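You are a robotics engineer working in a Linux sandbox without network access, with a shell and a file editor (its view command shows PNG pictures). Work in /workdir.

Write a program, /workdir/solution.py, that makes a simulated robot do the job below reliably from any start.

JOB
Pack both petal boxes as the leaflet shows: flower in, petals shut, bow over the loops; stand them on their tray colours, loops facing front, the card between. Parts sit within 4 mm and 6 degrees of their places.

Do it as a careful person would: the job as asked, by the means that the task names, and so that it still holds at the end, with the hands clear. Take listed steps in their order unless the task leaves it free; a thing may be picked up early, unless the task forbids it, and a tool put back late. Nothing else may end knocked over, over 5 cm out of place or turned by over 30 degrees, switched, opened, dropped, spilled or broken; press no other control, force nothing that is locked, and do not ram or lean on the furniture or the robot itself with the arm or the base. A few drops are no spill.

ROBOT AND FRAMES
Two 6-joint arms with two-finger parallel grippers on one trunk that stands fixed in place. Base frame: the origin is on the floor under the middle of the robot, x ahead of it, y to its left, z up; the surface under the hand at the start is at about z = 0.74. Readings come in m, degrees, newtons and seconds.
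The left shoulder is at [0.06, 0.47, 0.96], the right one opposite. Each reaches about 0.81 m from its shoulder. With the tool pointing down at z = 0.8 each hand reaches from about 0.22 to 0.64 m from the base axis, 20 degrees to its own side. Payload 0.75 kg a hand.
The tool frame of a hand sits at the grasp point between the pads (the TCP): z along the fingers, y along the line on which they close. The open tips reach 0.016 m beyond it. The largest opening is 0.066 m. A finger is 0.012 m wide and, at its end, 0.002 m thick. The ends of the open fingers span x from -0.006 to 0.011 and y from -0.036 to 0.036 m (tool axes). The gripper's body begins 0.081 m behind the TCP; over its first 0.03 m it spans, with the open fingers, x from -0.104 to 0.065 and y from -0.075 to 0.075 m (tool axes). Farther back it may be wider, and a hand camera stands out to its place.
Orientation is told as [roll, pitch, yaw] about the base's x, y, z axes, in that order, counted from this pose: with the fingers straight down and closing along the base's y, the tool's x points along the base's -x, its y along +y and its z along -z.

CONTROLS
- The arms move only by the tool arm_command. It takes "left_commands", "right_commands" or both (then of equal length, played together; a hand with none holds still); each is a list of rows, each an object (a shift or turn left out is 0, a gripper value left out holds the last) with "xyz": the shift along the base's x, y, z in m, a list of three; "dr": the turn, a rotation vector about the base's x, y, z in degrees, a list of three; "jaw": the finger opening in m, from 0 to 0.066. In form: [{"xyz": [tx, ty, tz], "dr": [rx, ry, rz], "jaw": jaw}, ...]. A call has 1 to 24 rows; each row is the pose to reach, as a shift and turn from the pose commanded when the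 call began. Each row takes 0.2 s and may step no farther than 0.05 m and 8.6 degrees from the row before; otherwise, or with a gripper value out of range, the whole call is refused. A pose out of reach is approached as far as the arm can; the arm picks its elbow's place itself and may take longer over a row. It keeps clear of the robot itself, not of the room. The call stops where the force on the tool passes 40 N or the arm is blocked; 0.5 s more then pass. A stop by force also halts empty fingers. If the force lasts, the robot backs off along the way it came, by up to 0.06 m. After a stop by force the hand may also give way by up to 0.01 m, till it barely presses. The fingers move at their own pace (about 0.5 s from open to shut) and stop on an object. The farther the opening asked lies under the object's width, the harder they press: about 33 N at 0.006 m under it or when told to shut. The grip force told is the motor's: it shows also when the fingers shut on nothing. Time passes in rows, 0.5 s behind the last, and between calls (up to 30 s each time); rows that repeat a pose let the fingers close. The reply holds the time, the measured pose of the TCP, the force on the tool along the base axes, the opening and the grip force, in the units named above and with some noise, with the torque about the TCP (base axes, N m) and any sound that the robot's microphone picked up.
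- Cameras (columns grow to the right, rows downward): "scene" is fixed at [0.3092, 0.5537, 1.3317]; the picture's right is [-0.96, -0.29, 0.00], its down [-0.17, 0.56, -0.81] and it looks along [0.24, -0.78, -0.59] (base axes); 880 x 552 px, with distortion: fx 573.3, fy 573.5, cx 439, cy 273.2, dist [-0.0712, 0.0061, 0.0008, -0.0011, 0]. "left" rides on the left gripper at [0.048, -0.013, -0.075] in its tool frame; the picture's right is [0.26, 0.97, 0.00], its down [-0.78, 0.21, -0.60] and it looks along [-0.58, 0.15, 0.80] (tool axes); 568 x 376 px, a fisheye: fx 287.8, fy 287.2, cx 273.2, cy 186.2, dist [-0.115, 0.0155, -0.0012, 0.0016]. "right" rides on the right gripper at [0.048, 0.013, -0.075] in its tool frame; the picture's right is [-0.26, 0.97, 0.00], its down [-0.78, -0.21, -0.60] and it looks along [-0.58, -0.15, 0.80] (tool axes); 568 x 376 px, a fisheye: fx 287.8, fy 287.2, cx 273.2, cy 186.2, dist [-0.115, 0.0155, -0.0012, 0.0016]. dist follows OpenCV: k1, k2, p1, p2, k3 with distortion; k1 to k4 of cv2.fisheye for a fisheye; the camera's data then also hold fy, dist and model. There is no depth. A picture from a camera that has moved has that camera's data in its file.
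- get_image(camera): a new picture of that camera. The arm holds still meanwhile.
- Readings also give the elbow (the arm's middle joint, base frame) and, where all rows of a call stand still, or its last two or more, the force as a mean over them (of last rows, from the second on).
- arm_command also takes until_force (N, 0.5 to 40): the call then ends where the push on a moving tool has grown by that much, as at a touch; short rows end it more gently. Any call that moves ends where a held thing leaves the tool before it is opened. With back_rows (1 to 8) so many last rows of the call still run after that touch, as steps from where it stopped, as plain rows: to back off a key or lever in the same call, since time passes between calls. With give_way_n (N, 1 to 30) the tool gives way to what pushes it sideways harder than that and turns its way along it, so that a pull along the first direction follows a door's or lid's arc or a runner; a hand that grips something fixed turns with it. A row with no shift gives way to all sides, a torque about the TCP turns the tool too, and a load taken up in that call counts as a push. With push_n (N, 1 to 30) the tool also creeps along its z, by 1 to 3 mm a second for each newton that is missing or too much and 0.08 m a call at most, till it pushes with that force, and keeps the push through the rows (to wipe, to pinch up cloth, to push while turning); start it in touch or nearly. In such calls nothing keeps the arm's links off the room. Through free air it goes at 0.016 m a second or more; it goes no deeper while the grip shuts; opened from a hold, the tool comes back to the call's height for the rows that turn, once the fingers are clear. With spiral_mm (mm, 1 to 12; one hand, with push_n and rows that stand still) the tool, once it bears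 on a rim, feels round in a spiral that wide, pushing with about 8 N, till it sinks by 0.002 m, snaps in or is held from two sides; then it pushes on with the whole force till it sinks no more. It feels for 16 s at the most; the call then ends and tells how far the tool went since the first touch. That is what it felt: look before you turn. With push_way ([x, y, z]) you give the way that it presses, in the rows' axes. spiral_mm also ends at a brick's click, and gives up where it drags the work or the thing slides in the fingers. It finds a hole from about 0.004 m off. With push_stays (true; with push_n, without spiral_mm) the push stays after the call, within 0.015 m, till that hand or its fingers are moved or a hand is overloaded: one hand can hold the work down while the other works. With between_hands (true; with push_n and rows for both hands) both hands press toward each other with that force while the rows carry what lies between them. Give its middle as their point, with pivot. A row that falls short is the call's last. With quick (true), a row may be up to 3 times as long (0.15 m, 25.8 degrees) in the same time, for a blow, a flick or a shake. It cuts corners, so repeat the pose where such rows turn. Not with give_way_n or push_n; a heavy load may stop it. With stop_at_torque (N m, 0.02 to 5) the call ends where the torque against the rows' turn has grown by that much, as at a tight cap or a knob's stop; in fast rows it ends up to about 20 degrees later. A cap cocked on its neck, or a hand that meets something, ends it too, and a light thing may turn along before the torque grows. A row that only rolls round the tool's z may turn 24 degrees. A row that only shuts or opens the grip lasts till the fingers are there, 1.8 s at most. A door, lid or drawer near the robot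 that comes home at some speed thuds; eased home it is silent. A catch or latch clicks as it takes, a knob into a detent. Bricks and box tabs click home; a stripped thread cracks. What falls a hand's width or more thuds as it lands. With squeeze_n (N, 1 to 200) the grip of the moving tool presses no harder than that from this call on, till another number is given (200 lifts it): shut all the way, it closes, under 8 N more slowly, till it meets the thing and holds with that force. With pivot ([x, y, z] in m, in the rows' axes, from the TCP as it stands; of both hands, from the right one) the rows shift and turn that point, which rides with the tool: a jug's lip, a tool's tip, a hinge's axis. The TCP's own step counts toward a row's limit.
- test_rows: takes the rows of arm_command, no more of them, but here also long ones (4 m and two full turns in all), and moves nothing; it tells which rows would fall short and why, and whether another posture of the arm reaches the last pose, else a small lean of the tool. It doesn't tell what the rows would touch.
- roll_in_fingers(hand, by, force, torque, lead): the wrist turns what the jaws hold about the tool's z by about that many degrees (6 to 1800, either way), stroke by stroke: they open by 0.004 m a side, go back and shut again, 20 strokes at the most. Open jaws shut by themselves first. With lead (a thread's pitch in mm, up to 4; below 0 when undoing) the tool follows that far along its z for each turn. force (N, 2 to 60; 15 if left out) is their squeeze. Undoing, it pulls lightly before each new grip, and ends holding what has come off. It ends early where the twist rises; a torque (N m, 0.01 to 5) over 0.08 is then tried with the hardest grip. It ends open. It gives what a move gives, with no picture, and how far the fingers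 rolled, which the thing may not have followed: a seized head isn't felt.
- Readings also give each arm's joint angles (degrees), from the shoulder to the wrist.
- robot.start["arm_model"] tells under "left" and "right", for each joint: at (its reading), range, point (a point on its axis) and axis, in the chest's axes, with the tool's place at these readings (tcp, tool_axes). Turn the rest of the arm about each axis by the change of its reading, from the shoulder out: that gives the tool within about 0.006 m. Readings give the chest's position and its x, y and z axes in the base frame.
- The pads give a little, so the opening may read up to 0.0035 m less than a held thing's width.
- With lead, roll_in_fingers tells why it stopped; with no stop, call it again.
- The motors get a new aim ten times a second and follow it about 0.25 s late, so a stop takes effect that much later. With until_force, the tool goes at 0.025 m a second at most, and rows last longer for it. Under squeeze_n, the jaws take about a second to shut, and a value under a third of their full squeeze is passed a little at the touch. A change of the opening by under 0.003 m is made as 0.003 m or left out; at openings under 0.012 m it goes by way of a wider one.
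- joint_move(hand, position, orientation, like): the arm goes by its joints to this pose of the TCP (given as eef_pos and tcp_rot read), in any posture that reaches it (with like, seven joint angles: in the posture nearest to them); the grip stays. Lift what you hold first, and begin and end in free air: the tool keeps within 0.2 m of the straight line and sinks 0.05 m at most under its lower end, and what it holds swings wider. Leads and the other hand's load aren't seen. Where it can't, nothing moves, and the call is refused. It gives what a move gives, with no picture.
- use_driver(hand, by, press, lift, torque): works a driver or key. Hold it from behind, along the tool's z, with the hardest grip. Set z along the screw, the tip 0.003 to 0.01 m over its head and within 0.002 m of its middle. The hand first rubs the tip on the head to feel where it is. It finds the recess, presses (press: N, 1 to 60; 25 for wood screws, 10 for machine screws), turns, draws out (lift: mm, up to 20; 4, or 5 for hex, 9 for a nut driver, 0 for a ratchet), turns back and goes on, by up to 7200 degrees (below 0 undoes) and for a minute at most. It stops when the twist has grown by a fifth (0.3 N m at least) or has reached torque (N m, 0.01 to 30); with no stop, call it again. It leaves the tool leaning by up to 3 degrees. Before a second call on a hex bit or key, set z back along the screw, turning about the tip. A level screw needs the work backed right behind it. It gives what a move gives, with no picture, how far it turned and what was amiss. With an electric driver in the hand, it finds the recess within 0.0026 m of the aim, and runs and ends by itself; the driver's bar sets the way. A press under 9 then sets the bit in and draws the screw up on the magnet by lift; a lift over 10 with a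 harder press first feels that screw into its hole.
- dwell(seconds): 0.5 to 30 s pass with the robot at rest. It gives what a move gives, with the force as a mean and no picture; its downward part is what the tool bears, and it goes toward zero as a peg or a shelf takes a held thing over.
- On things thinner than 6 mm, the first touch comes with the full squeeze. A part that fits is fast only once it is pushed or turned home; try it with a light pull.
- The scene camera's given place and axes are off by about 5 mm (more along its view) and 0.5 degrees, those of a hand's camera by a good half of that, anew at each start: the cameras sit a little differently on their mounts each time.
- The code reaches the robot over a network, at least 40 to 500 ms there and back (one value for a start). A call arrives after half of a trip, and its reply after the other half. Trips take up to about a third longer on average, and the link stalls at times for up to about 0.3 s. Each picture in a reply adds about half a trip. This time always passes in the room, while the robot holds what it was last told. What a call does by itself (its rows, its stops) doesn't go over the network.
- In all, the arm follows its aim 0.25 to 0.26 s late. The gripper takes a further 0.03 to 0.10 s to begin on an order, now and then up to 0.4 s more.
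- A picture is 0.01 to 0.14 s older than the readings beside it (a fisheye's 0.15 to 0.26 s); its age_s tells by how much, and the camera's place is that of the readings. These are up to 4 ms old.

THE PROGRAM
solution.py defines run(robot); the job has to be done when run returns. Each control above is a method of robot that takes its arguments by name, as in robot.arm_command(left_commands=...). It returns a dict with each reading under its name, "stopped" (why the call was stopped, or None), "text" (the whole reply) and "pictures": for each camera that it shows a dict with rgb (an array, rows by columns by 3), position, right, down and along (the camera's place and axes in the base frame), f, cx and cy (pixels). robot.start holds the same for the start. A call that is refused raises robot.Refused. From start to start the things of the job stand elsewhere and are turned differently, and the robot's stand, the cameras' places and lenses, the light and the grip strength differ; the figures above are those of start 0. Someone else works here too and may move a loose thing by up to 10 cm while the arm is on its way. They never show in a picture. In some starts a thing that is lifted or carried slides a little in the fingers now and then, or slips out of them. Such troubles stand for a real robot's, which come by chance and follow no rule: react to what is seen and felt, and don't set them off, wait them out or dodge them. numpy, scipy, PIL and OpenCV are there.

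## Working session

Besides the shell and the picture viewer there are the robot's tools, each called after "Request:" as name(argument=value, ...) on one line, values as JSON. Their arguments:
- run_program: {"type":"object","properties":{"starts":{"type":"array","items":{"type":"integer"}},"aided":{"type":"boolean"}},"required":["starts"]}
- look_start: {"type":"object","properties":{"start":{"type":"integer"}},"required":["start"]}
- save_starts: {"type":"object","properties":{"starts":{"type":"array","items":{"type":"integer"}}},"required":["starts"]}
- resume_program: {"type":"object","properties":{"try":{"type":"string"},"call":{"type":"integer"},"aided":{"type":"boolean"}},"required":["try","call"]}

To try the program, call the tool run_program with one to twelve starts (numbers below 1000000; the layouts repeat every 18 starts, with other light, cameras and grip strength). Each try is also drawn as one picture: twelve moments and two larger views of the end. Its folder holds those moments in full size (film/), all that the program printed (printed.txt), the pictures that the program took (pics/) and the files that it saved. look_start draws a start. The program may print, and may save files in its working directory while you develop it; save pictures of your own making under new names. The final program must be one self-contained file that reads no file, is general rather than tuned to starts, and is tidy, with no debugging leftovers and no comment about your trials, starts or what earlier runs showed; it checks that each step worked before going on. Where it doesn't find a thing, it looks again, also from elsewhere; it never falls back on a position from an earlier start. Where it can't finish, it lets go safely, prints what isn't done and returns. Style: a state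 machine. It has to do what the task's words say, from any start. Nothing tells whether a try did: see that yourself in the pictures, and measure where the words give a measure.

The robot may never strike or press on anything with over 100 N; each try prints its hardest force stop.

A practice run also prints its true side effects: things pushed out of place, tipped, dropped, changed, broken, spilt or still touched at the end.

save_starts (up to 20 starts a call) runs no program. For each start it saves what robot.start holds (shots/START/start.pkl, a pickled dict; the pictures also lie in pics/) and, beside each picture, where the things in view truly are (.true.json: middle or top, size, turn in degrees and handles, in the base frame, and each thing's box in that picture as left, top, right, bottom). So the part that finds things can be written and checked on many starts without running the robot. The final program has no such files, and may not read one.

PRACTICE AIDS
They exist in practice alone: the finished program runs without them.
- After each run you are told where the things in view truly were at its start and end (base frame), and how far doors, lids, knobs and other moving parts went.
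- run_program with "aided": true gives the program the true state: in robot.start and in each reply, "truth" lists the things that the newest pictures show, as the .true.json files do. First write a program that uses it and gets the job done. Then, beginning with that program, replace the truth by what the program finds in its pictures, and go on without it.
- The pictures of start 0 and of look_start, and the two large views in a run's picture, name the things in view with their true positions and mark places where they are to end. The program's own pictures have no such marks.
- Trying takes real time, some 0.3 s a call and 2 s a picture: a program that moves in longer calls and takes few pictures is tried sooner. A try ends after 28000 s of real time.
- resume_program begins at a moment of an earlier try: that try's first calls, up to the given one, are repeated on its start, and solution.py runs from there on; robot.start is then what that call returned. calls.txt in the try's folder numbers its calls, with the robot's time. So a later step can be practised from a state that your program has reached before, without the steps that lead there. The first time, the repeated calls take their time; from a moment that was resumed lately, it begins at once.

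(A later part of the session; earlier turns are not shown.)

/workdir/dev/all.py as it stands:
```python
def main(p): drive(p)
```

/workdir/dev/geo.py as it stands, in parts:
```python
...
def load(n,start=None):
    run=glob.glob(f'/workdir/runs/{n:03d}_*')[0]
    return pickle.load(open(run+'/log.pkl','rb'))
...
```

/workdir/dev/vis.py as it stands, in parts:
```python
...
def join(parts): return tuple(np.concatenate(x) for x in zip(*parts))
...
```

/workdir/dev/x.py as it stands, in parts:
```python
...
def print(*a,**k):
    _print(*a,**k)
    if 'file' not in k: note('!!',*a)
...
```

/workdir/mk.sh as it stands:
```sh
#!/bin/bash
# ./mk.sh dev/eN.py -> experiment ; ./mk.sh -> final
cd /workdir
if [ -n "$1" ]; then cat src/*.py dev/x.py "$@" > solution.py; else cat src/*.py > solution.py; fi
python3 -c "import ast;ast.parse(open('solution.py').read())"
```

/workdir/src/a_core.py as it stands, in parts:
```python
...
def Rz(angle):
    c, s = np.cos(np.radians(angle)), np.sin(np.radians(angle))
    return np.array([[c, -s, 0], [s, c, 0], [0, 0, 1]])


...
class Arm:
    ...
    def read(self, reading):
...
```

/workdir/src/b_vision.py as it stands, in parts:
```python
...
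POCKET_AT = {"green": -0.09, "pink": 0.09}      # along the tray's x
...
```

```bash
cd /workdir; ls runs/069_start1006/pics | tr '\n' ' '; echo; sed -n 120,215p runs/069_start1006/calls.txt | cut -c1-170; cat dev/x.py
```

```text
000_left.json 000_left.png 000_right.json 000_right.png 000_scene.json 000_scene.png 003_scene.json 003_scene.png 007_left.json 007_left.png 010_left.json 010_left.png 014_left.json 014_left.png 018_left.json 018_left.png 023_right.json 023_right.png 027_right.json 027_right.png 031_right.json 031_right.png 035_right.json 035_right.png 040_left.json 040_left.png 054_left.json 054_left.png 059_right.json 059_right.png 073_right.json 073_right.png 077_right.json 077_right.png 090_right.json 090_right.png 094_right.json 094_right.png 106_right.json 106_right.png 107_scene.json 107_scene.png 112_left.json 112_left.png 122_left.json 122_left.png 126_left.json 126_left.png 134_left.json 134_left.png 141_left.json 141_left.png 145_left.json 145_left.png 153_left.json 153_left.png 162_left.json 162_left.png 166_left.json 166_left.png 173_left.json 173_left.png 181_left.json 181_left.png 186_left.json 186_left.png 194_left.json 194_left.png 203_left.json 203_left.png 212_left.json 212_left.png 221_left.json 221_left.png 227_scene.json 227_scene.png 230_left.json 230_left.png 239_left.json 239_left.png 247_left.json 247_left.png 256_left.json 256_left.png 265_left.json 265_left.png 271_scene.json 271_scene.png 274_left.json 274_left.png 282_left.json 282_left.png 291_left.json 291_left.png 300_left.json 300_left.png 308_left.json 308_left.png 315_scene.json 315_scene.png 318_left.json 318_left.png 326_left.json 326_left.png 335_left.json 335_left.png 343_left.json 343_left.png 352_left.json 352_left.png 358_scene.json 358_scene.png 361_left.json 361_left.png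 369_left.json 369_left.png 378_left.json 378_left.png 386_left.json 386_left.png 395_left.json 395_left.png 
120 198.9 s get_image
121 200.6 s arm_command
122 201.9 s arm_command
123 204.3 s arm_command
124 206.1 s arm_command
125 208.7 s arm_command
126 209.8 s dwell
127 209.8 s get_image
128 211.6 s arm_command
129 212.6 s arm_command
130 213.6 s arm_command
131 214.6 s arm_command
132 215.5 s arm_command
133 216.7 s arm_command
134 217.7 s arm_command
135 218.8 s dwell
136 218.9 s get_image
137 222.4 s arm_command
138 223.5 s dwell
139 223.6 s get_image
140 225.3 s arm_command
141 226.7 s arm_command
142 228.7 s arm_command
143 229.9 s arm_command
144 230.9 s arm_command
145 232.0 s dwell
146 232.0 s get_image
147 234.0 s arm_command
148 235.0 s arm_command
149 236.0 s arm_command
150 237.3 s arm_command
151 238.3 s arm_command
152 239.4 s dwell
153 239.4 s get_image
154 245.2 s arm_command
155 247.3 s arm_command
156 248.4 s dwell
157 248.5 s get_image
158 249.8 s arm_command
159 251.4 s arm_command
160 253.0 s arm_command
161 255.6 s arm_command
162 257.2 s arm_command
163 259.6 s arm_command
164 260.7 s dwell
165 260.7 s get_image
166 262.3 s arm_command
167 263.9 s arm_command
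168 265.5 s arm_command
169 267.9 s arm_command
170 269.5 s arm_command
171 271.9 s arm_command
172 272.9 s dwell
173 273.0 s get_image
174 274.6 s arm_command
175 276.2 s arm_command
176 277.8 s arm_command
177 280.0 s arm_command
178 281.6 s arm_command
179 283.9 s arm_command
180 285.0 s dwell
181 285.1 s get_image
182 286.7 s arm_command
183 288.3 s arm_command
184 289.9 s arm_command
185 292.1 s arm_command
186 293.6 s arm_command
187 296.0 s arm_command
188 297.1 s dwell
189 297.3 s get_image
190 298.8 s arm_command
191 299.5 s arm_command
192 300.5 s arm_command
193 301.3 s arm_command
194 305.7 s arm_command
195 305.8 s get_image
196 310.5 s arm_command
197 311.6 s dwell
198 311.7 s get_image
199 313.0 s arm_command
200 314.6 s arm_command
201 316.2 s arm_command
202 318.2 s arm_command
203 319.7 s arm_command
204 322.1 s arm_command
205 323.2 s dwell
206 323.2 s get_image
207 324.9 s arm_command
208 326.4 s arm_command
209 328.0 s arm_command
210 330.0 s arm_command
211 331.6 s arm_command
212 333.9 s arm_command
213 335.0 s dwell
214 335.1 s get_image
215 336.7 s arm_command


# ---- development harness
import pickle,traceback,time,sys
np.set_printoptions(precision=2,suppress=True,linewidth=200)
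LOG=[]; TRUTH={}; MISS=[]
TN={'green box':'green favour box','pink box':'pink favour box','tray':'wooden favour tray','rose':'yellow wax rose','peony':'purple wax peony','card':'greeting card'}
def _truth(r):
    bows=[t for t in r.get('truth',[]) or [] if t['name']=='ribbon bow']
    for t in r.get('truth',[]) or []:
        if t['name']!='ribbon bow': TRUTH[t['name']]=t
    if len(bows)==2: TRUTH['bow0'],TRUTH['bow1']=bows
    elif bows:
        t=bows[0]; ks=[k for k in TRUTH if k.startswith('bow')]; d=[np.linalg.norm(np.array(TRUTH[k]['centre'])-t['centre']) for k in ks]
        TRUTH[ks[int(np.argmin(d))] if len(ks)==2 or (d and min(d)<0.01) else 'bow%d'%len(ks)]=t
class Spy:
    def __init__(s,robot):
        s.r=robot; s.start=robot.start; s.Refused=robot.Refused; s.last=robot.start; s.n=0; _truth(robot.start); s.p=None
        LOG.append(('start',{k:v for k,v in robot.start.items() if k!='text'}))
    def __getattr__(s,name):
        f=getattr(s.r,name)
        def call(**kw):
            r=f(**kw); s.n+=1; _truth(r)
            if name=='get_image':
                pic=dict(r['pictures'][kw['camera']]); pic['rgb']=cv2.imencode('.jpg',pic['rgb'],[1,97,cv2.IMWRITE_JPEG_SAMPLING_FACTOR,cv2.IMWRITE_JPEG_SAMPLING_FACTOR_444])[1]
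                w=s.p.world; LOG.append(('pic',kw['camera'],'c%d %s'%(s.n,sys._getframe(2).f_code.co_name),pic,{k:v for k,v in s.last.items() if k not in('pictures','text','truth')},dict(TRUTH),(dict(w.at),w.x.copy(),w.P.copy(),dict(s.p.eyes.sightings),set(s.p.eyes.loose),s.p.holding and tuple(s.p.holding[:2])+(tuple(s.p.holding[2]),s.p.holding[3]))))
            elif 'left_eef_pos' in r:
                s.last=r; LOG.append(('move',{k:v for k,v in r.items() if k not in('pictures','text')},name,kw,s.n))
                extra={k:v for k,v in r.items() if k not in s.start and 'allow a turn' not in k and 'mean force' not in k and k not in('truth','stopped')}
                if extra or r['stopped']: note('  call',s.n,'stopped',r['stopped'],extra)
            return r
        return call
def note(*a): print(*a,file=open('notes.txt','a'))
def tru(n,near=None):
    ts=[t for k,t in TRUTH.items() if k==TN.get(n) or n.endswith('bow') and k.startswith('bow')]
    return None if not ts else ts[0] if near is None else min(ts,key=lambda t:np.linalg.norm(near[:2]-t['centre'][:2]))
def petals(col):
    x=TRUTH[col+' favour box']; out=[None]*4
    for n in ('left','right','front loop','back loop'):
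        t=TRUTH.get(f'{col} box {n} petal')
        if t: out[int(round((heading(np.subtract(t['pivot'],x['centre']))-x['yaw'])/90))%4]=t['now']
    return out
def tinfo(n,v):
    t=tru(n,v)
    if t is None: return ''
    return 'true %s yaw %.1f tilt %.1f %s'%(np.round(np.multiply(t['centre'],1e3)).astype(int),t['yaw'],t.get('tilt',0),petals(n.split()[0]) if 'box' in n else '')
def watch(p):
    spy=p.robot; spy.p=p; acc=p.eyes.accept; fit=p.world.fit
    def fit2(view,name,start,reaches):
        f=fit(view,name,start,reaches); v=f.x[p.world.at[name]]
        if sys._getframe(2).f_code.co_name!='take_in' and sys._getframe(3).f_code.co_name!='take_in':
            note(f'  c{spy.n} {view.camera[0]} {name}: fit {f.fitting*100:.0f} sight {f.in_sight*100:.0f} sur {f.surprise:.0f}',np.round(np.r_[v[:3]*1e3,v[3:]],1),tinfo(name,v))
        return f
    p.world.fit=fit2
    play=p.arms.play
    def play2(plans,free=True,**o):
        r=play(plans,free,**o)
        for h,pl in plans.items(): MISS.append((spy.n,h,free,len(pl),tip_of(p.arms[h].pose)-tip_of(forward(h,pl[-1][0])),p.arms[h].q+p.arms[h].offset-pl[-1][0]))
        return r
    p.arms.play=play2
JOB=[None]
def dump(p,tag):
    d={k:v for k,v in p.__dict__.items() if k not in('robot','arms','eyes','world','last_view','holding')}
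    j=JOB[0]; enc=lambda t:(t.state.name,t.colour)
    pickle.dump((d,p.world.at,p.world.x,p.world.P,p.eyes.sightings,p.eyes.loose,p.eyes.wood,{h:(a.command,a.learnt) for h,a in p.arms.arm.items()},dict(TRUTH),p.robot.n,(enc(j.task),[enc(t) for t in j.done]),p.eyes.fallen),open('s%d.pkl'%p.robot.n,'wb'))
    note('== call',p.robot.n,'t %.0f'%p.robot.last['time_s'],'real %.0f'%(time.time()-T0),tag)
def undump(p,fn):
    D=pickle.load(open(fn,'rb'))
    d,p.world.at,p.world.x,p.world.P,p.eyes.sightings,p.eyes.loose,p.eyes.wood,A,T,p.robot.n=D[:10]; p.__dict__.update(d); p.holding=None
    TRUTH.update(T); p.eyes.uncalibrated=set(); p.eyes.fallen=D[11] if len(D)>11 else set()
    for h in A: p.arms[h].command,p.arms[h].learnt=A[h]; p.arms[h].offset=p.world.offset(h)
    if len(D)>10: dec=lambda t:Task(State[t[0]],t[1]); JOB[0].task=dec(D[10][0]); JOB[0].done=set(map(dec,D[10][1]))
T0=time.time(); _print=print
def print(*a,**k):
    _print(*a,**k)
    if 'file' not in k: note('!!',*a)
def verdict():
    try:
        t=TRUTH['wooden favour tray']; R=Rz(t['yaw']); rel=lambda x,o:np.round((np.subtract(x['centre'],o)@R)[:2]*1e3).astype(int).tolist()
        out=['tray %s %d'%(t['centre'][:2],t['yaw'])]
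        for c,f in FLOWER_OF.items():
            b=TRUTH[c+' favour box']; fl=TRUTH[TN[f]]; bw=tru('bow',np.array(b['centre']))
            out.append('%s %s z%d yaw %d tilt %d %s fl %s z%d t%d bow %s z%d y%d t%d'%(c[0],rel(b,t['centre']+R@[POCKET_AT[c],0,0]),b['centre'][2]*1e3-740,wrap(b['yaw']-t['yaw']-90,180),b['tilt'],petals(c),rel(fl,b['centre']),round((fl['centre'][2]-b['centre'][2])*1e3),fl['tilt'],rel(bw,b['centre']),round((bw['centre'][2]-b['centre'][2])*1e3),wrap(bw['yaw']-b['yaw'],180),bw['tilt']))
        k=TRUTH['greeting card']; out.append('card %s z%d y%d t%d'%(rel(k,t['centre']),round(k['centre'][2]*1e3-740),wrap(k['yaw']-t['yaw'],180),k['tilt']))
        return ' | '.join(out)
    except Exception as e: return repr(e)
def drive(p,until=None,most=5):
    j=JOB[0]
    while j.task.state is not State.END and j.task!=until and sum(j.failures.values())<most:
        t=j.task; j.step(); dump(p,'%s %s -> %s'%(t.state.name,t.colour or '',j.task.state.name))
    p.eyes.view('scene'); note('END',verdict())
def run(robot):
    JOB[0]=Job(Spy(robot)); p=JOB[0].packer; watch(p)
    try: main(p)
    except Exception: note(traceback.format_exc()); _print(traceback.format_exc()[-400:])
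    finally: pickle.dump(LOG,open('log.pkl','wb')); pickle.dump(MISS,open('miss.pkl','wb'))
def peek(p,tag,cam='scene'):
    if cam: p.eyes.view(cam)
    t=TRUTH['wooden favour tray']
    note(tag,'t %.0f'%p.robot.last['time_s'],'tray',t['centre'][:2],t['yaw'],*[(c[0],TRUTH[c+' favour box']['yaw'],petals(c)) for c in ('green','pink')])
def petals_as(col,yaw):
    x=TRUTH[col+' favour box']; out=[None]*4
    for n in ('left','right','front loop','back loop'):
        t=TRUTH.get(f'{col} box {n} petal')
        if t: out[int(round((heading(np.subtract(t['pivot'],x['centre']))-yaw)/90))%4]=t['now']
    return out
_sp=Packer.side_petals
def _sp2(p,colour):
    r=_sp(p,colour); v=p.world[colour+' box']; h=p.hand_of(colour)
    if TRUTH:
        t=TRUTH['wooden favour tray']; b=TRUTH[colour+' favour box']
        note('  G c%d t%.0f'%(p.robot.n,p.robot.last['time_s']),colour[0],r if r is None else np.round(r,1),'true',petals_as(colour,v[3]),'yaw',b['yaw'],'%.1f'%v[3],'tray',t['centre'][:2],t['yaw'],'hand',np.round(p.arms[h].pose[0]*1e3,1),'card',TRUTH.get('greeting card',{}).get('tilt'),'fl',np.round(np.subtract(TRUTH[TN[FLOWER_OF[colour]]]['centre'],b['centre'])[:2]*1e3))
    else: note('  G c%d'%p.robot.n,colour[0],r if r is None else np.round(r,1))
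    return r
Packer.side_petals=_sp2
```

```bash
cd /workdir && python3 - <<'E'
import cv2,numpy as np
def sheet(run,names,out):
    ims=[]
    for n in names:
        im=cv2.imread(f'runs/{run}/pics/{n}.png'); cv2.putText(im,n,(5,20),0,0.7,(255,255,255),2); ims.append(im)
    rows=[np.hstack(ims[i:i+3]) for i in range(0,len(ims),3)]
    cv2.imwrite(out,np.vstack(rows))
sheet('069_start1006',['153_left','162_left','166_left','173_left','181_left','186_left','194_left','203_left','221_left'],'tmp/f1006.png')
E
./mk.sh dev/all.py
```

```text
(no output)
```

View /workdir/tmp/f1006.png

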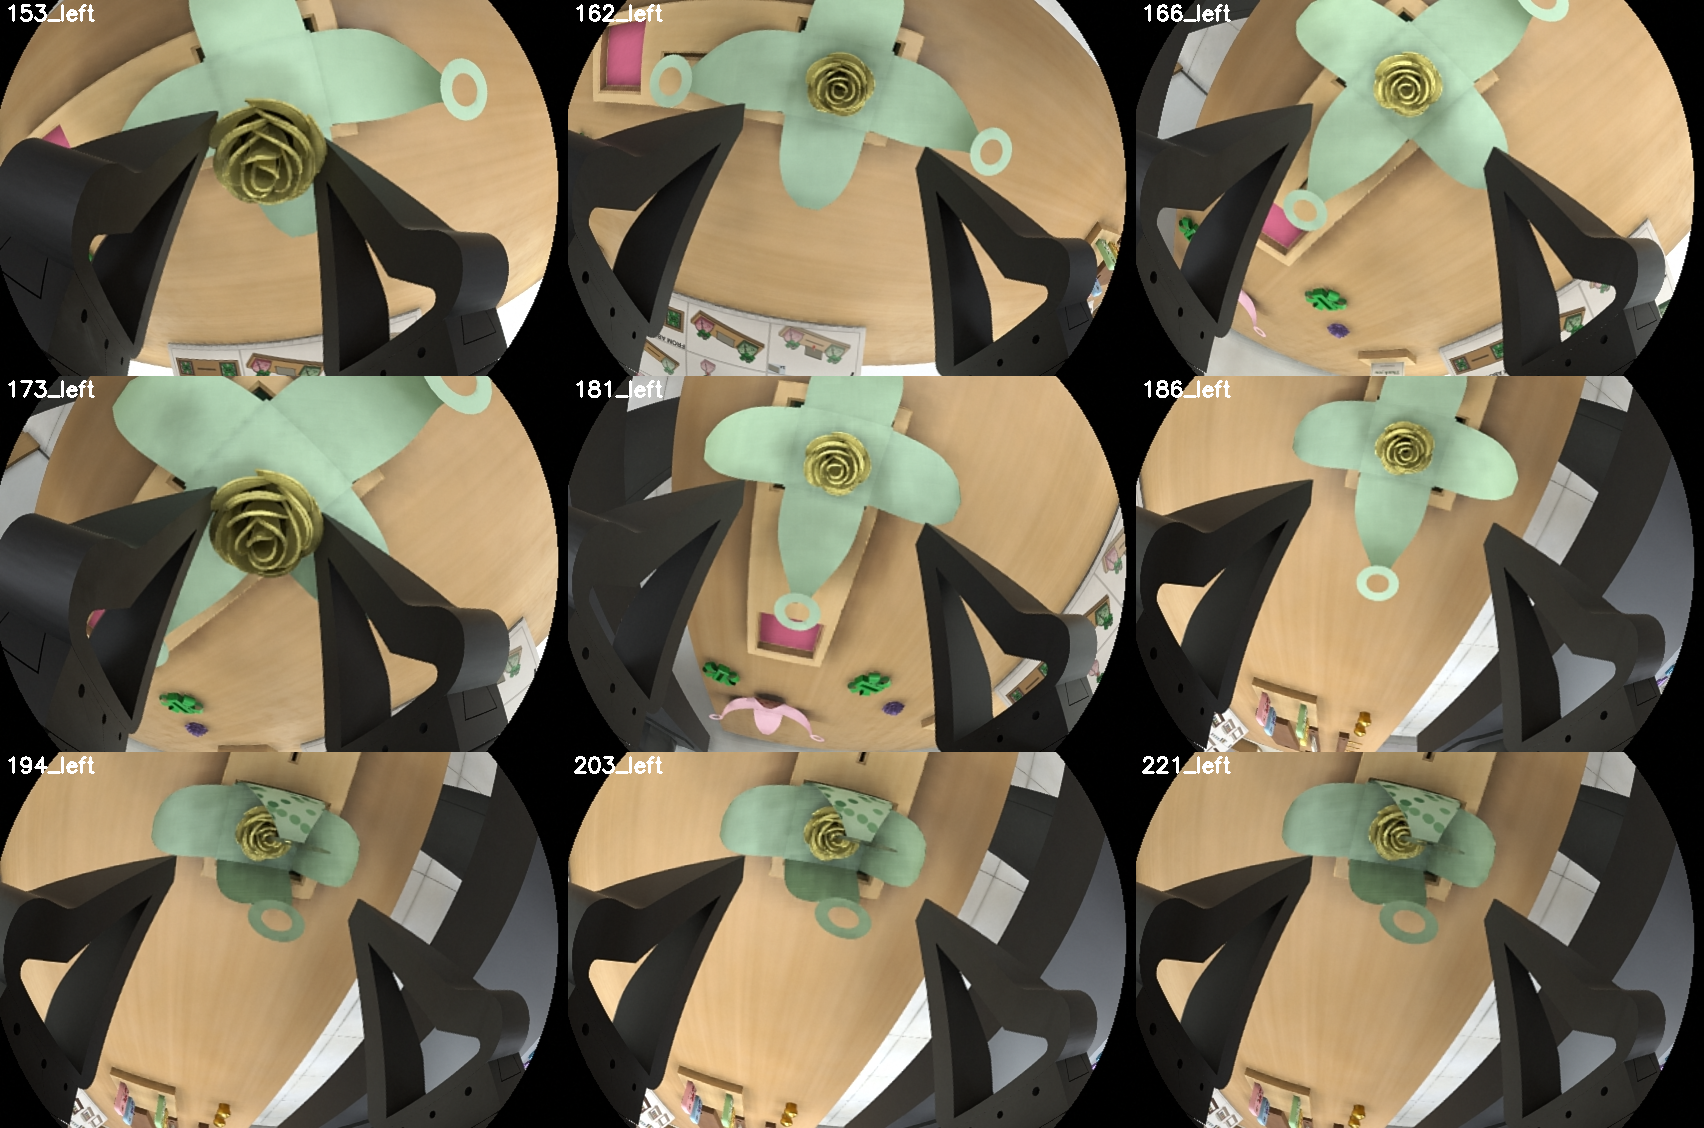

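Request:
run_program(starts=[1004,1006], aided=true)

```text
start 1004: the program ran to its end; ended at 632 s after 433 calls; force stops 0; side effects: none; picture: runs/070_start1004/film.png
truly, at the start (base frame, m): wooden favour tray middle [0.481, -0.052, 0.749], turned -82.0 degrees; green favour box middle [0.44, 0.15, 0.74], turned 31.0 degrees; yellow wax rose middle [0.611, 0.179, 0.755], turned 26.0 degrees; ribbon bow middle [0.244, 0.182, 0.746], turned -108.0 degrees; pink favour box middle [0.288, -0.013, 0.74], turned -28.0 degrees; purple wax peony middle [0.301, -0.204, 0.75], turned 71.0 degrees; ribbon bow middle [0.357, -0.399, 0.746], turned -147.0 degrees; greeting card middle [0.521, -0.344, 0.773], turned -87.0 degrees; pink box front loop petal middle [0.237, 0.014, 0.757], turned to 72.1 degrees (shut 0.0, open 70.0); pink box left petal middle [0.311, 0.032, 0.752], turned to 72.2 degrees (shut 0.0, open 70.0); green box front loop petal middle [0.392, 0.12, 0.757], turned to 72.1 degrees (shut 0.0, open 70.0); pink box back loop petal middle [0.338, -0.039, 0.757], turned to 72.1 degrees (shut 0.0, open 70.0); pink box right petal middle [0.264, -0.057, 0.752], turned to 72.2 degrees (shut 0.0, open 70.0); green box left petal middle [0.414, 0.192, 0.752], turned to 72.2 degrees (shut 0.0, open 70.0); card holder middle [0.521, -0.344, 0.75], turned -87.0 degrees; green box right petal middle [0.467, 0.107, 0.752], turned to 72.2 degrees (shut 0.0, open 70.0)
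truly, at the end (base frame, m): wooden favour tray middle [0.336, -0.004, 0.749], turned -91.0 degrees; green favour box middle [0.338, 0.086, 0.746], turned -177.0 degrees; yellow wax rose middle [0.339, 0.087, 0.762], turned -30.0 degrees; ribbon bow middle [0.337, 0.086, 0.81], turned -177.0 degrees; pink favour box middle [0.334, -0.093, 0.746], turned 175.0 degrees; ribbon bow middle [0.335, -0.094, 0.81], turned -5.0 degrees; greeting card middle [0.336, -0.003, 0.771], turned -90.0 degrees; pink wax tablet middle [0.439, 0.575, 0.785], turned -90.0 degrees; tablet holder middle [0.399, 0.615, 0.75], turned -90.0 degrees; blue wax tablet middle [0.439, 0.655, 0.785], turned -90.0 degrees; card holder middle [0.518, -0.344, 0.75], turned -88.0 degrees; pink box left petal middle [0.331, -0.12, 0.772], turned to 5.2 degrees (shut 0.0, open 70.0); green box right petal middle [0.337, 0.113, 0.772], turned to 5.5 degrees (shut 0.0, open 70.0); pink box back loop petal middle [0.313, -0.091, 0.779], turned to -0.0 degrees (shut 0.0, open 70.0); green box back loop petal middle [0.317, 0.085, 0.779], turned to -0.0 degrees (shut 0.0, open 70.0); pink box front loop petal middle [0.355, -0.095, 0.779], turned to -0.0 degrees (shut 0.0, open 70.0)
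truly, parts that move: pink box front loop petal turns from 0 (shut) to 70 (open) degrees: 72.1 at the start, -0 to 72.1 on the way, -0 at the end; pink box left petal turns from 0 (shut) to 70 (open) degrees: 72.2 at the start, -0 to 73.1 on the way, 5.2 at the end; green box front loop petal turns from 0 (shut) to 70 (open) degrees: 72.1 at the start, -0 to 72.2 on the way, -0 at the end; pink box back loop petal turns from 0 (shut) to 70 (open) degrees: 72.1 at the start, -0 to 72.1 on the way, -0 at the end; pink box right petal turns from 0 (shut) to 70 (open) degrees: 72.2 at the start, -0 to 84 on the way, 4.7 at the end; green box left petal turns from 0 (shut) to 70 (open) degrees: 72.2 at the start, -0 to 84 on the way, 4.4 at the end; green box right petal turns from 0 (shut) to 70 (open) degrees: 72.2 at the start, -0 to 82.9 on the way, 5.5 at the end; green box back loop petal turns from 0 (shut) to 70 (open) degrees: 72.1 at the start, -0 to 72.2 on the way, -0 at the end

start 1006: the program ran to its end; ended at 782 s after 516 calls; force stops 0; side effects: none; picture: runs/070_start1006/film.png
truly, at the start (base frame, m): wooden favour tray middle [0.584, 0.024, 0.749], turned -82.0 degrees; green favour box middle [0.381, 0.165, 0.74], turned 133.0 degrees; yellow wax rose middle [0.514, 0.226, 0.755], turned 72.0 degrees; ribbon bow middle [0.434, -0.061, 0.746], turned 64.0 degrees; pink favour box middle [0.374, -0.146, 0.74], turned 173.0 degrees; purple wax peony middle [0.516, -0.251, 0.75], turned 112.0 degrees; ribbon bow middle [0.291, -0.192, 0.746], turned -21.0 degrees; greeting card middle [0.661, -0.297, 0.773], turned -116.0 degrees; green box left petal middle [0.344, 0.131, 0.752], turned to 72.2 degrees (shut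 0.0, open 70.0); green box back loop petal middle [0.343, 0.207, 0.757], turned to 72.1 degrees (shut 0.0, open 70.0); green box front loop petal middle [0.419, 0.123, 0.757], turned to 72.1 degrees (shut 0.0, open 70.0); pink box back loop petal middle [0.318, -0.139, 0.757], turned to 72.1 degrees (shut 0.0, open 70.0); green box right petal middle [0.418, 0.199, 0.752], turned to 72.2 degrees (shut 0.0, open 70.0); pink box right petal middle [0.38, -0.096, 0.752], turned to 72.2 degrees (shut 0.0, open 70.0); pink box left petal middle [0.367, -0.196, 0.752], turned to 72.2 degrees (shut 0.0, open 70.0); pink box front loop petal middle [0.43, -0.153, 0.757], turned to 72.1 degrees (shut 0.0, open 70.0)
truly, at the end (base frame, m): wooden favour tray middle [0.333, -0.003, 0.749], turned -88.0 degrees; green favour box middle [0.33, 0.087, 0.746], turned 6.0 degrees; ribbon bow middle [0.335, -0.093, 0.81], turned 178.0 degrees; pink favour box middle [0.335, -0.093, 0.746], turned -2.0 degrees; purple wax peony middle [0.335, -0.093, 0.757], turned 169.0 degrees; ribbon bow middle [0.331, 0.087, 0.81], turned -174.0 degrees; greeting card middle [0.333, -0.003, 0.771], turned -87.0 degrees; green wax tablet middle [0.409, 0.575, 0.785], turned -90.0 degrees; yellow wax tablet middle [0.409, 0.655, 0.785], turned -90.0 degrees; tablet holder middle [0.449, 0.615, 0.75], turned -90.0 degrees; green box left petal middle [0.327, 0.113, 0.772], turned to 4.9 degrees (shut 0.0, open 70.0); pink box right petal middle [0.334, -0.12, 0.772], turned to 5.3 degrees (shut 0.0, open 70.0); pink box front loop petal middle [0.314, -0.092, 0.779], turned to -0.0 degrees (shut 0.0, open 70.0); green box front loop petal middle [0.308, 0.085, 0.779], turned to -0.0 degrees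 (shut 0.0, open 70.0); green box back loop petal middle [0.351, 0.089, 0.779], turned to -0.0 degrees (shut 0.0, open 70.0); pink box back loop petal middle [0.357, -0.094, 0.779], turned to -0.0 degrees (shut 0.0, open 70.0)
truly, parts that move: green box left petal turns from 0 (shut) to 70 (open) degrees: 72.2 at the start, -0 to 72.4 on the way, 4.9 at the end; green box back loop petal turns from 0 (shut) to 70 (open) degrees: 72.1 at the start, -0 to 72.1 on the way, -0 at the end; green box front loop petal turns from 0 (shut) to 70 (open) degrees: 72.1 at the start, -0 to 72.1 on the way, -0 at the end; pink box back loop petal turns from 0 (shut) to 70 (open) degrees: 72.1 at the start, -0 to 72.1 on the way, -0 at the end; green box right petal turns from 0 (shut) to 70 (open) degrees: 72.2 at the start, -0 to 84 on the way, 4.9 at the end; pink box right petal turns from 0 (shut) to 70 (open) degrees: 72.2 at the start, -0 to 73.4 on the way, 5.3 at the end; pink box left petal turns from 0 (shut) to 70 (open) degrees: 72.2 at the start, -0 to 84 on the way, 4.9 at the end; pink box front loop petal turns from 0 (shut) to 70 (open) degrees: 72.1 at the start, -0 to 72.1 on the way, -0 at the end
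FETCH_TRAY: the tray is not where it was slid
FETCH_TRAY: the tray is not where it was slid
```

```bash
cd /workdir && cat > tmp/sk.py <<'EOF'
import sys,glob,pickle,numpy as np
sys.path.insert(0,'/workdir')
src=''.join(open(f).read() for f in sorted(glob.glob('/workdir/src/*.py')))
exec(src)
np.set_printoptions(precision=1,suppress=True,linewidth=200)
TN={'green':'yellow wax rose','pink':'purple wax peony'}
for pat in sys.argv[1:]:
  for d in sorted(glob.glob(f'/workdir/runs/{pat}*')):
    try: L=pickle.load(open(d+'/log.pkl','rb'))
    except Exception as e: continue
    pics=[e for e in L if e[0]=='pic']
    for i,e in enumerate(pics):
        if 'press_flower' in e[2] and 'press_flower' not in pics[i-1][2]:
            T=pics[i-1][5]; at,x=e[6][0],e[6][1]
            tray=T['wooden favour tray']
            for c in POCKET_AT:
                hand='left' if Rz(tray['yaw'])[1,0]*POCKET_AT[c]>0 else 'right'
                if hand!=e[1]: continue
                def off(T):
                    t=T['wooden favour tray']; pk=np.array(t['centre'])+Rz(t['yaw'])@[POCKET_AT[c],0,0]
                    return (np.array(T[c+' favour box']['centre'])-pk)[:2]*1e3
                tv=x[at['tray']]; bel=(x[at[c+' box']][:3]-tv[:3]-Rz(tv[3])@[POCKET_AT[c],0,0])[:2]*1e3
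                so=[p for p in pics[:i] if 'look' in p[2] and p[5][c+' favour box']['centre'][2]>0.753 and p[5][c+' favour box']['centre'][2]<0.76]
                res=[]; j=i
                while j<len(pics) and 'press_flower' in pics[j][2]:
                    b=pics[j][5][c+' favour box']; res.append('%s z%d t%d'%(off(pics[j][5]).round(),round(b['centre'][2]*1e3-740),b['tilt'])); j+=1
                print(d[-12:],c[0],'set',off(so[0][5]).round() if so else None,'before',off(T).round(),'t',T[c+' favour box']['tilt'],'bel',bel,'fl',((np.array(T[TN[c]]['centre'])-T[c+' favour box']['centre'])[:2]*1e3).round(),'->',*res)
EOF
python3 tmp/sk.py 067 068 070
```

```text
067_start162 g set [-2.  1.] before [-2.  1.] t 2 bel [-2.7  0.5] fl [-2.  0.] -> [ 0. -1.] z13 t0 [-1. -1.] z10 t0
067_start162 p set [3. 0.] before [3. 0.] t 0 bel [ 1.9 -0.5] fl [ 0. -1.] -> [1. 0.] z11 t0 [1. 0.] z11 t0 [1. 0.] z10 t0
067_start163 g set [1. 2.] before [1. 2.] t 0 bel [1.5 1. ] fl [0. 0.] -> [ 0. -1.] z8 t0
067_start163 p set [1. 2.] before [1. 2.] t 1 bel [1.6 1.3] fl [-1.  1.] -> [-1.  0.] z11 t0 [-1.  0.] z11 t0 [-1.  1.] z10 t0
067_start164 g set [2. 1.] before [1. 1.] t 0 bel [1.5 0.5] fl [1. 1.] -> [ 0. -2.] z11 t0 [ 0. -1.] z8 t0
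067_start164 p set [ 1. -1.] before [ 1. -1.] t 0 bel [ 0.4 -0.4] fl [-1.  0.] -> [ 1. -1.] z12 t0 [ 1. -1.] z12 t0 [ 1. -0.] z10 t0
067_start166 g set [3. 0.] before [ 3. -1.] t 0 bel [ 1.5 -0.2] fl [0. 1.] -> [2. 0.] z10 t0
067_start166 p set [2. 1.] before [2. 1.] t 1 bel [2.6 1.6] fl [1. 0.] -> [0. 0.] z11 t0 [0. 0.] z9 t1
067_start169 g set [0. 0.] before [0. 0.] t 0 bel [0.6 0.2] fl [1. 0.] -> [-2. -1.] z9 t0
067_start169 p set [ 2. -0.] before [ 1. -2.] t 1 bel [1.  0.1] fl [1. 0.] -> [-0. -0.] z10 t0
067_start170 g set [-1.  1.] before [-1.  1.] t 1 bel [-1.3  0.3] fl [-1.  1.] -> [ 2. -1.] z9 t0
067_start170 p set [-1. -2.] before [-1. -2.] t 1 bel [-1.5 -1.2] fl [0. 0.] -> [0. 1.] z11 t0 [0. 0.] z11 t0 [0. 1.] z10 t0
067_start172 g set [-1.  0.] before [-1.  0.] t 0 bel [1.  0.1] fl [0. 2.] -> [ 0. -1.] z9 t0
067_start172 p set [ 2. -0.] before [ 2. -0.] t 0 bel [0.8 0.3] fl [1. 0.] -> [ 2. -0.] z10 t0
067_start173 g set [2. 3.] before [1. 2.] t 0 bel [1.6 1.3] fl [-1.  0.] -> [-0.  1.] z10 t0
067_start173 p set [1. 1.] before [0. 1.] t 0 bel [0.7 0.1] fl [ 2. -2.] -> [0. 0.] z10 t0
067_start174 g set [2. 0.] before [1. 0.] t 0 bel [2.  0.2] fl [0. 0.] -> [0. 0.] z9 t0
067_start174 p set [3. 1.] before [ 2. -0.] t 0 bel [2.9 1.6] fl [1. 0.] -> [-0. -0.] z11 t0 [-0.  1.] z10 t0
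067_start175 g set [2. 0.] before [2. 0.] t 0 bel [2.7 1.1] fl [-2.  0.] -> [1. 0.] z8 t0
067_start175 p set [2. 1.] before [2. 1.] t 0 bel [1.9 1.3] fl [ 0. -1.] -> [-1.  1.] z10 t0
067_start178 g set [1. 0.] before [1. 0.] t 0 bel [1.5 0.1] fl [-2.  0.] -> [ 1. -1.] z9 t0
067_start178 p set [2. 0.] before [2. 0.] t 0 bel [ 1.5 -1. ] fl [0. 0.] -> [1. 1.] z10 t0
068_start183 g set [0. 1.] before [0. 1.] t 1 bel [-0.7  1.5] fl [1. 0.] -> [ 0. -1.] z10 t0
068_start183 p set [2. 0.] before [2. 0.] t 0 bel [1.6 1. ] fl [-1.  0.] -> [1. 0.] z11 t0 [0. 0.] z10 t0
068_start184 g set [ 1. -1.] before [ 1. -1.] t 1 bel [ 0.6 -1.1] fl [0. 1.] -> [ 1. -1.] z11 t0 [ 1. -1.] z9 t0
068_start184 p set [2. 0.] before [2. 0.] t 1 bel [1.7 1.3] fl [0. 0.] -> [0. 0.] z11 t0 [0. 0.] z10 t0
068_start185 g set [2. 0.] before [2. 0.] t 0 bel [1.7 0.7] fl [1. 1.] -> [ 1. -1.] z9 t0
068_start185 p set [ 1. -1.] before [ 1. -1.] t 0 bel [ 1.1 -0.3] fl [ 0. -1.] -> [-1.  0.] z11 t0 [-1.  0.] z10 t0
068_start186 g set [-2. -1.] before [-2. -1.] t 1 bel [-0.4 -0.7] fl [0. 0.] -> [0. 0.] z10 t0
068_start186 p set [1. 0.] before [1. 0.] t 0 bel [0.6 0.4] fl [ 0. -1.] -> [1. 1.] z10 t0
068_start188 g set [2. 0.] before [2. 0.] t 1 bel [2.1 0.6] fl [0. 0.] -> [ 2. -1.] z8 t0
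068_start188 p set [ 2. -1.] before [ 1. -2.] t 1 bel [2.1 0.3] fl [1. 2.] -> [0. 0.] z9 t0
068_start189 g set [ 2. -2.] before [ 0. -1.] t 0 bel [ 2.8 -1.6] fl [0. 0.] -> [-1. -1.] z10 t0 [-1. -1.] z10 t0
068_start189 p set [1. 0.] before [1. 0.] t 0 bel [-0.3  0.7] fl [-1.  0.] -> [1. 0.] z9 t2
068_start190 g set [ 0. -2.] before [ 0. -2.] t 0 bel [ 0.4 -1.4] fl [0. 1.] -> [ 0. -1.] z8 t0
068_start190 p set [ 4. -0.] before [ 4. -0.] t 0 bel [1.7 1.2] fl [0. 0.] -> [ 2. -1.] z13 t0 [ 2. -0.] z11 t0 [ 2. -0.] z10 t0
068_start191 g set [ 3. -0.] before [ 2. -0.] t 0 bel [ 1.7 -0.6] fl [0. 0.] -> [1. 1.] z8 t0
068_start191 p set [1. 0.] before [0. 0.] t 0 bel [ 2.2 -0.5] fl [1. 1.] -> [-1. -1.] z10 t0
068_start193 g set [0. 1.] before [0. 1.] t 0 bel [2.5 0.9] fl [0. 1.] -> [0. 0.] z8 t0
068_start193 p set [4. 1.] before [4. 1.] t 0 bel [2.2 0.9] fl [ 0. -1.] -> [1. 1.] z10 t0
068_start194 g set [1. 2.] before [0. 1.] t 0 bel [1.4 0.7] fl [0. 1.] -> [-1. -1.] z8 t0
068_start194 p set [ 1. -1.] before [ 1. -1.] t 0 bel [-0.  -0.3] fl [0. 0.] -> [ 1. -0.] z11 t0 [ 1. -0.] z11 t0 [1. 1.] z9 t0
068_start195 g set [ 1. -1.] before [ 1. -1.] t 0 bel [ 0.5 -0.1] fl [ 0. -1.] -> [ 1. -1.] z9 t0
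068_start195 p set [-2. -1.] before [-2. -1.] t 1 bel [-1.7  0.4] fl [1. 2.] -> [ 0. -0.] z11 t0 [-1. -0.] z10 t0
068_start197 g set [0. 1.] before [0. 1.] t 0 bel [0.6 1.6] fl [0. 1.] -> [ 1. -1.] z10 t0
068_start197 p set [ 1. -1.] before [ 1. -1.] t 0 bel [0.4 0.4] fl [ 1. -1.] -> [1. 0.] z11 t0 [1. 0.] z10 t0
70_start1004 g set [ 3. -1.] before [ 3. -1.] t 0 bel [ 1.9 -0.2] fl [-1.  1.] -> [ 1. -1.] z8 t0
70_start1004 p set [ 3. -0.] before [ 3. -0.] t 0 bel [1.6 1.7] fl [ 0. -1.] -> [ 1. -0.] z9 t0
70_start1006 g set [1. 2.] before [1. 2.] t 0 bel [1.  1.9] fl [-1.  1.] -> [ 1. -1.] z8 t0
70_start1006 p set [ 2. -1.] before [ 2. -1.] t 0 bel [ 0.1 -0.9] fl [-1.  1.] -> [1. 0.] z15 t0 [2. 0.] z11 t0 [1. 1.] z10 t0
```

```bash
cd /workdir && cat > dev/t1.py <<'EOF'
def main(p):
    for cam in ('scene','left','right'): p.robot.get_image(camera=cam)
    for k,t in TRUTH.items():
        if any(w in k for w in ('favour','rose','peony')): _print(k,t['centre'],t['yaw'],t.get('tilt'))
EOF
./mk.sh dev/t1.py; sed -n 95,122p runs/069_start1006/calls.txt | tr '\n' ';'; echo; grep -n get_image runs/069_start1004/calls.txt | cut -d: -f2 | cut -d' ' -f1,2 | tr '\n' ';'; ls runs/069_start1004/pics/*.png | xargs -n1 basename | tr '\n' ' '
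```

```text
95 163.7 s arm_command;96 165.7 s arm_command;97 167.2 s arm_command;98 168.4 s arm_command;99 169.5 s dwell;100 169.5 s get_image;101 172.9 s arm_command;102 173.9 s dwell;103 174.0 s get_image;104 176.1 s arm_command;105 177.5 s arm_command;106 179.1 s arm_command;107 181.9 s arm_command;108 184.9 s arm_command;109 186.0 s dwell;110 186.1 s get_image;111 188.0 s arm_command;112 189.4 s arm_command;113 190.4 s arm_command;114 191.8 s arm_command;115 193.0 s arm_command;116 194.1 s dwell;117 194.1 s get_image;118 197.8 s arm_command;119 198.8 s dwell;120 198.9 s get_image;121 200.6 s arm_command;122 201.9 s arm_command;
3 4.8;6 10.1;9 14.7;12 20.1;15 26.7;19 36.5;22 41.0;25 46.4;28 53.0;32 62.5;43 80.8;48 91.3;60 116.6;63 122.7;74 138.5;75 138.7;78 144.5;87 158.3;91 165.7;98 179.1;109 191.2;112 196.4;115 200.3;122 211.3;132 221.1;135 227.5;143 239.6;151 251.0;155 259.9;162 272.6;174 285.0;177 289.8;184 300.9;194 311.1;197 316.7;205 328.9;213 341.0;221 353.2;229 365.5;235 373.8;238 379.6;246 391.5;254 403.8;262 416.1;270 428.3;276 436.7;279 442.5;287 454.1;295 466.5;303 479.1;311 491.5;317 499.8;320 505.6;328 517.2;336 529.4;344 541.7;352 554.0;358 562.4;361 568.1;369 579.7;377 591.9;385 604.3;393 616.7;000_left.png 000_right.png 000_scene.png 003_scene.png 007_left.png 010_left.png 014_left.png 018_left.png 023_right.png 027_right.png 031_right.png 035_right.png 040_left.png 054_left.png 061_right.png 076_right.png 080_right.png 093_right.png 094_scene.png 097_right.png 108_right.png 113_left.png 121_left.png 133_left.png 137_left.png 140_left.png 148_left.png 159_left.png 162_left.png 171_left.png 180_left.png 185_right.png 193_right.png 205_right.png 209_right.png 216_right.png 227_right.png 230_right.png 239_right.png 248_right.png 256_right.png 265_right.png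 271_scene.png 274_right.png 282_right.png 291_right.png 300_right.png 308_right.png 314_scene.png 317_right.png 325_right.png 334_right.png 342_right.png 351_right.png 357_scene.png 360_right.png 368_right.png 377_right.png 385_right.png 393_right.png 400_scene.png 403_right.png 411_right.png 419_right.png 428_right.png 436_right.png 
```

Request:
resume_program(try="069_start1006", call=157, aided=true)

```text
start 1006: the program ran to its end; ended at 249 s after 3 calls; force stops 0; side effects: none; picture: runs/071_start1006/film.png
truly, at the start (base frame, m): wooden favour tray middle [0.584, 0.024, 0.749], turned -82.0 degrees; green favour box middle [0.381, 0.165, 0.74], turned 133.0 degrees; yellow wax rose middle [0.514, 0.226, 0.755], turned 72.0 degrees; ribbon bow middle [0.434, -0.061, 0.746], turned 64.0 degrees; pink favour box middle [0.374, -0.146, 0.74], turned 173.0 degrees; purple wax peony middle [0.516, -0.251, 0.75], turned 112.0 degrees; ribbon bow middle [0.291, -0.192, 0.746], turned -21.0 degrees; greeting card middle [0.661, -0.297, 0.773], turned -116.0 degrees; green box left petal middle [0.344, 0.131, 0.752], turned to 72.2 degrees (shut 0.0, open 70.0); green box back loop petal middle [0.343, 0.207, 0.757], turned to 72.1 degrees (shut 0.0, open 70.0); green box front loop petal middle [0.419, 0.123, 0.757], turned to 72.1 degrees (shut 0.0, open 70.0); pink box back loop petal middle [0.318, -0.139, 0.757], turned to 72.1 degrees (shut 0.0, open 70.0); green box right petal middle [0.418, 0.199, 0.752], turned to 72.2 degrees (shut 0.0, open 70.0); pink box right petal middle [0.38, -0.096, 0.752], turned to 72.2 degrees (shut 0.0, open 70.0); pink box left petal middle [0.367, -0.196, 0.752], turned to 72.2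 degrees (shut 0.0, open 70.0); pink box front loop petal middle [0.43, -0.153, 0.757], turned to 72.1 degrees (shut 0.0, open 70.0)
truly, at the end (base frame, m): wooden favour tray middle [0.332, 0.0, 0.749], turned -89.0 degrees; green favour box middle [0.336, 0.09, 0.757], turned 91.0 degrees; yellow wax rose middle [0.336, 0.09, 0.773], turned 71.0 degrees; pink favour box middle [0.323, -0.326, 0.74], turned -180.0 degrees; ribbon bow middle [0.249, -0.229, 0.746], turned -21.0 degrees; greeting card middle [0.661, -0.297, 0.773], turned -116.0 degrees; green box back loop petal middle [0.334, 0.146, 0.776], turned to 69.0 degrees (shut 0.0, open 70.0); green box right petal middle [0.385, 0.091, 0.772], turned to 68.7 degrees (shut 0.0, open 70.0); green box front loop petal middle [0.335, 0.035, 0.776], turned to 68.3 degrees (shut 0.0, open 70.0); green box left petal middle [0.285, 0.09, 0.766], turned to 73.0 degrees (shut 0.0, open 70.0); pink box left petal middle [0.323, -0.375, 0.754], turned to 66.6 degrees (shut 0.0, open 70.0); pink box back loop petal middle [0.267, -0.326, 0.757], turned to 71.8 degrees (shut 0.0, open 70.0); pink box front loop petal middle [0.38, -0.326, 0.757], turned to 71.9 degrees (shut 0.0, open 70.0); pink box right petal middle [0.323, -0.275, 0.751], turned to 73.2 degrees (shut 0.0, open 70.0); favour box leaflet middle [0.778, 0.018, 0.873], turned -86.0 degrees
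truly, parts that move: green box left petal turns from 0 (shut) to 70 (open) degrees: 72.2 at the start, 72.2 to 73 on the way, 73 at the end; green box back loop petal turns from 0 (shut) to 70 (open) degrees: 72.1 at the start, 69 to 72.1 on the way, 69 at the end; green box front loop petal turns from 0 (shut) to 70 (open) degrees: 72.1 at the start, 68.3 to 72.1 on the way, 68.3 at the end; pink box back loop petal turns from 0 (shut) to 70 (open) degrees: 72.1 at the start, 71.8 to 72.1 on the way, 71.8 at the end; green box right petal turns from 0 (shut) to 70 (open) degrees: 72.2 at the start, 68.4 to 84 on the way, 68.7 at the end; pink box right petal turns from 0 (shut) to 70 (open) degrees: 72.2 at the start, 72.2 to 73.2 on the way, 73.2 at the end; pink box left petal turns from 0 (shut) to 70 (open) degrees: 72.2 at the start, 66.3 to 84 on the way, 66.6 at the end; pink box front loop petal turns from 0 (shut) to 70 (open) degrees: 72.1 at the start, 71.9 to 72.1 on the way, 71.9 at the end
wooden favour tray [0.332, 0.0, 0.749] -89.0 0
green favour box [0.336, 0.09, 0.757] 91.0 3
yellow wax rose [0.336, 0.09, 0.773] 71.0 3
pink favour box [0.323, -0.326, 0.74] -180.0 0
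purple wax peony [0.516, -0.251, 0.75] 112.0 0
favour box leaflet [0.778, 0.018, 0.873] -86.0 0
```

Request:
resume_program(try="069_start1004", call=197, aided=true)

```text
start 1004: the program ran to its end; ended at 317 s after 3 calls; force stops 0; side effects: none; picture: runs/072_start1004/film.png
truly, at the start (base frame, m): wooden favour tray middle [0.481, -0.052, 0.749], turned -82.0 degrees; green favour box middle [0.44, 0.15, 0.74], turned 31.0 degrees; yellow wax rose middle [0.611, 0.179, 0.755], turned 26.0 degrees; ribbon bow middle [0.244, 0.182, 0.746], turned -108.0 degrees; pink favour box middle [0.288, -0.013, 0.74], turned -28.0 degrees; purple wax peony middle [0.301, -0.204, 0.75], turned 71.0 degrees; ribbon bow middle [0.357, -0.399, 0.746], turned -147.0 degrees; greeting card middle [0.521, -0.344, 0.773], turned -87.0 degrees; pink box front loop petal middle [0.237, 0.014, 0.757], turned to 72.1 degrees (shut 0.0, open 70.0); pink box left petal middle [0.311, 0.032, 0.752], turned to 72.2 degrees (shut 0.0, open 70.0); green box front loop petal middle [0.392, 0.12, 0.757], turned to 72.1 degrees (shut 0.0, open 70.0); pink box back loop petal middle [0.338, -0.039, 0.757], turned to 72.1 degrees (shut 0.0, open 70.0); pink box right petal middle [0.264, -0.057, 0.752], turned to 72.2 degrees (shut 0.0, open 70.0); green box left petal middle [0.414, 0.192, 0.752], turned to 72.2 degrees (shut 0.0, open 70.0); card holder middle [0.521, -0.344, 0.75], turned -87.0 degrees; green box right petal middle [0.467, 0.107, 0.752], turned to 72.2 degrees (shut 0.0, open 70.0)
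truly, at the end (base frame, m): wooden favour tray middle [0.334, -0.002, 0.749], turned -91.0 degrees; green favour box middle [0.336, 0.088, 0.749], turned -91.0 degrees; yellow wax rose middle [0.336, 0.088, 0.765], turned -8.0 degrees; ribbon bow middle [0.244, 0.182, 0.746], turned -108.0 degrees; pink favour box middle [0.337, -0.091, 0.757], turned 89.0 degrees; purple wax peony middle [0.337, -0.091, 0.768], turned 41.0 degrees; ribbon bow middle [0.357, -0.399, 0.746], turned -147.0 degrees; greeting card middle [0.521, -0.344, 0.773], turned -87.0 degrees; pink box right petal middle [0.386, -0.092, 0.773], turned to 67.2 degrees (shut 0.0, open 70.0); pink box front loop petal middle [0.335, -0.148, 0.775], turned to 70.5 degrees (shut 0.0, open 70.0); pink box back loop petal middle [0.337, -0.035, 0.775], turned to 70.3 degrees (shut 0.0, open 70.0); pink box left petal middle [0.286, -0.091, 0.766], turned to 73.7 degrees (shut 0.0, open 70.0); green box back loop petal middle [0.335, 0.06, 0.783], turned to 12.1 degrees (shut 0.0, open 70.0); green box left petal middle [0.367, 0.087, 0.774], turned to 17.1 degrees (shut 0.0, open 70.0); green box right petal middle [0.3, 0.088, 0.774], turned to 25.1 degrees (shut 0.0, open 70.0); green wax tablet middle [0.359, 0.575, 0.785], turned -90.0 degrees
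truly, parts that move: pink box front loop petal turns from 0 (shut) to 70 (open) degrees: 72.1 at the start, 70.5 to 72.1 on the way, 70.5 at the end; pink box left petal turns from 0 (shut) to 70 (open) degrees: 72.2 at the start, 72.2 to 74.2 on the way, 73.7 at the end; green box front loop petal turns from 0 (shut) to 70 (open) degrees: 72.1 at the start, 21.4 to 72.1 on the way, 21.4 at the end; pink box back loop petal turns from 0 (shut) to 70 (open) degrees: 72.1 at the start, 70.3 to 72.1 on the way, 70.3 at the end; pink box right petal turns from 0 (shut) to 70 (open) degrees: 72.2 at the start, 67 to 84 on the way, 67.2 at the end; green box left petal turns from 0 (shut) to 70 (open) degrees: 72.2 at the start, 17.1 to 84 on the way, 17.1 at the end; green box right petal turns from 0 (shut) to 70 (open) degrees: 72.2 at the start, 25.1 to 73.9 on the way, 25.1 at the end; green box back loop petal turns from 0 (shut) to 70 (open) degrees: 72.1 at the start, 12.1 to 72.1 on the way, 12.1 at the end
wooden favour tray [0.334, -0.002, 0.749] -91.0 0
green favour box [0.336, 0.088, 0.749] -91.0 0
yellow wax rose [0.336, 0.088, 0.765] -8.0 0
pink favour box [0.337, -0.091, 0.757] 89.0 2
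purple wax peony [0.337, -0.091, 0.768] 41.0 2
```

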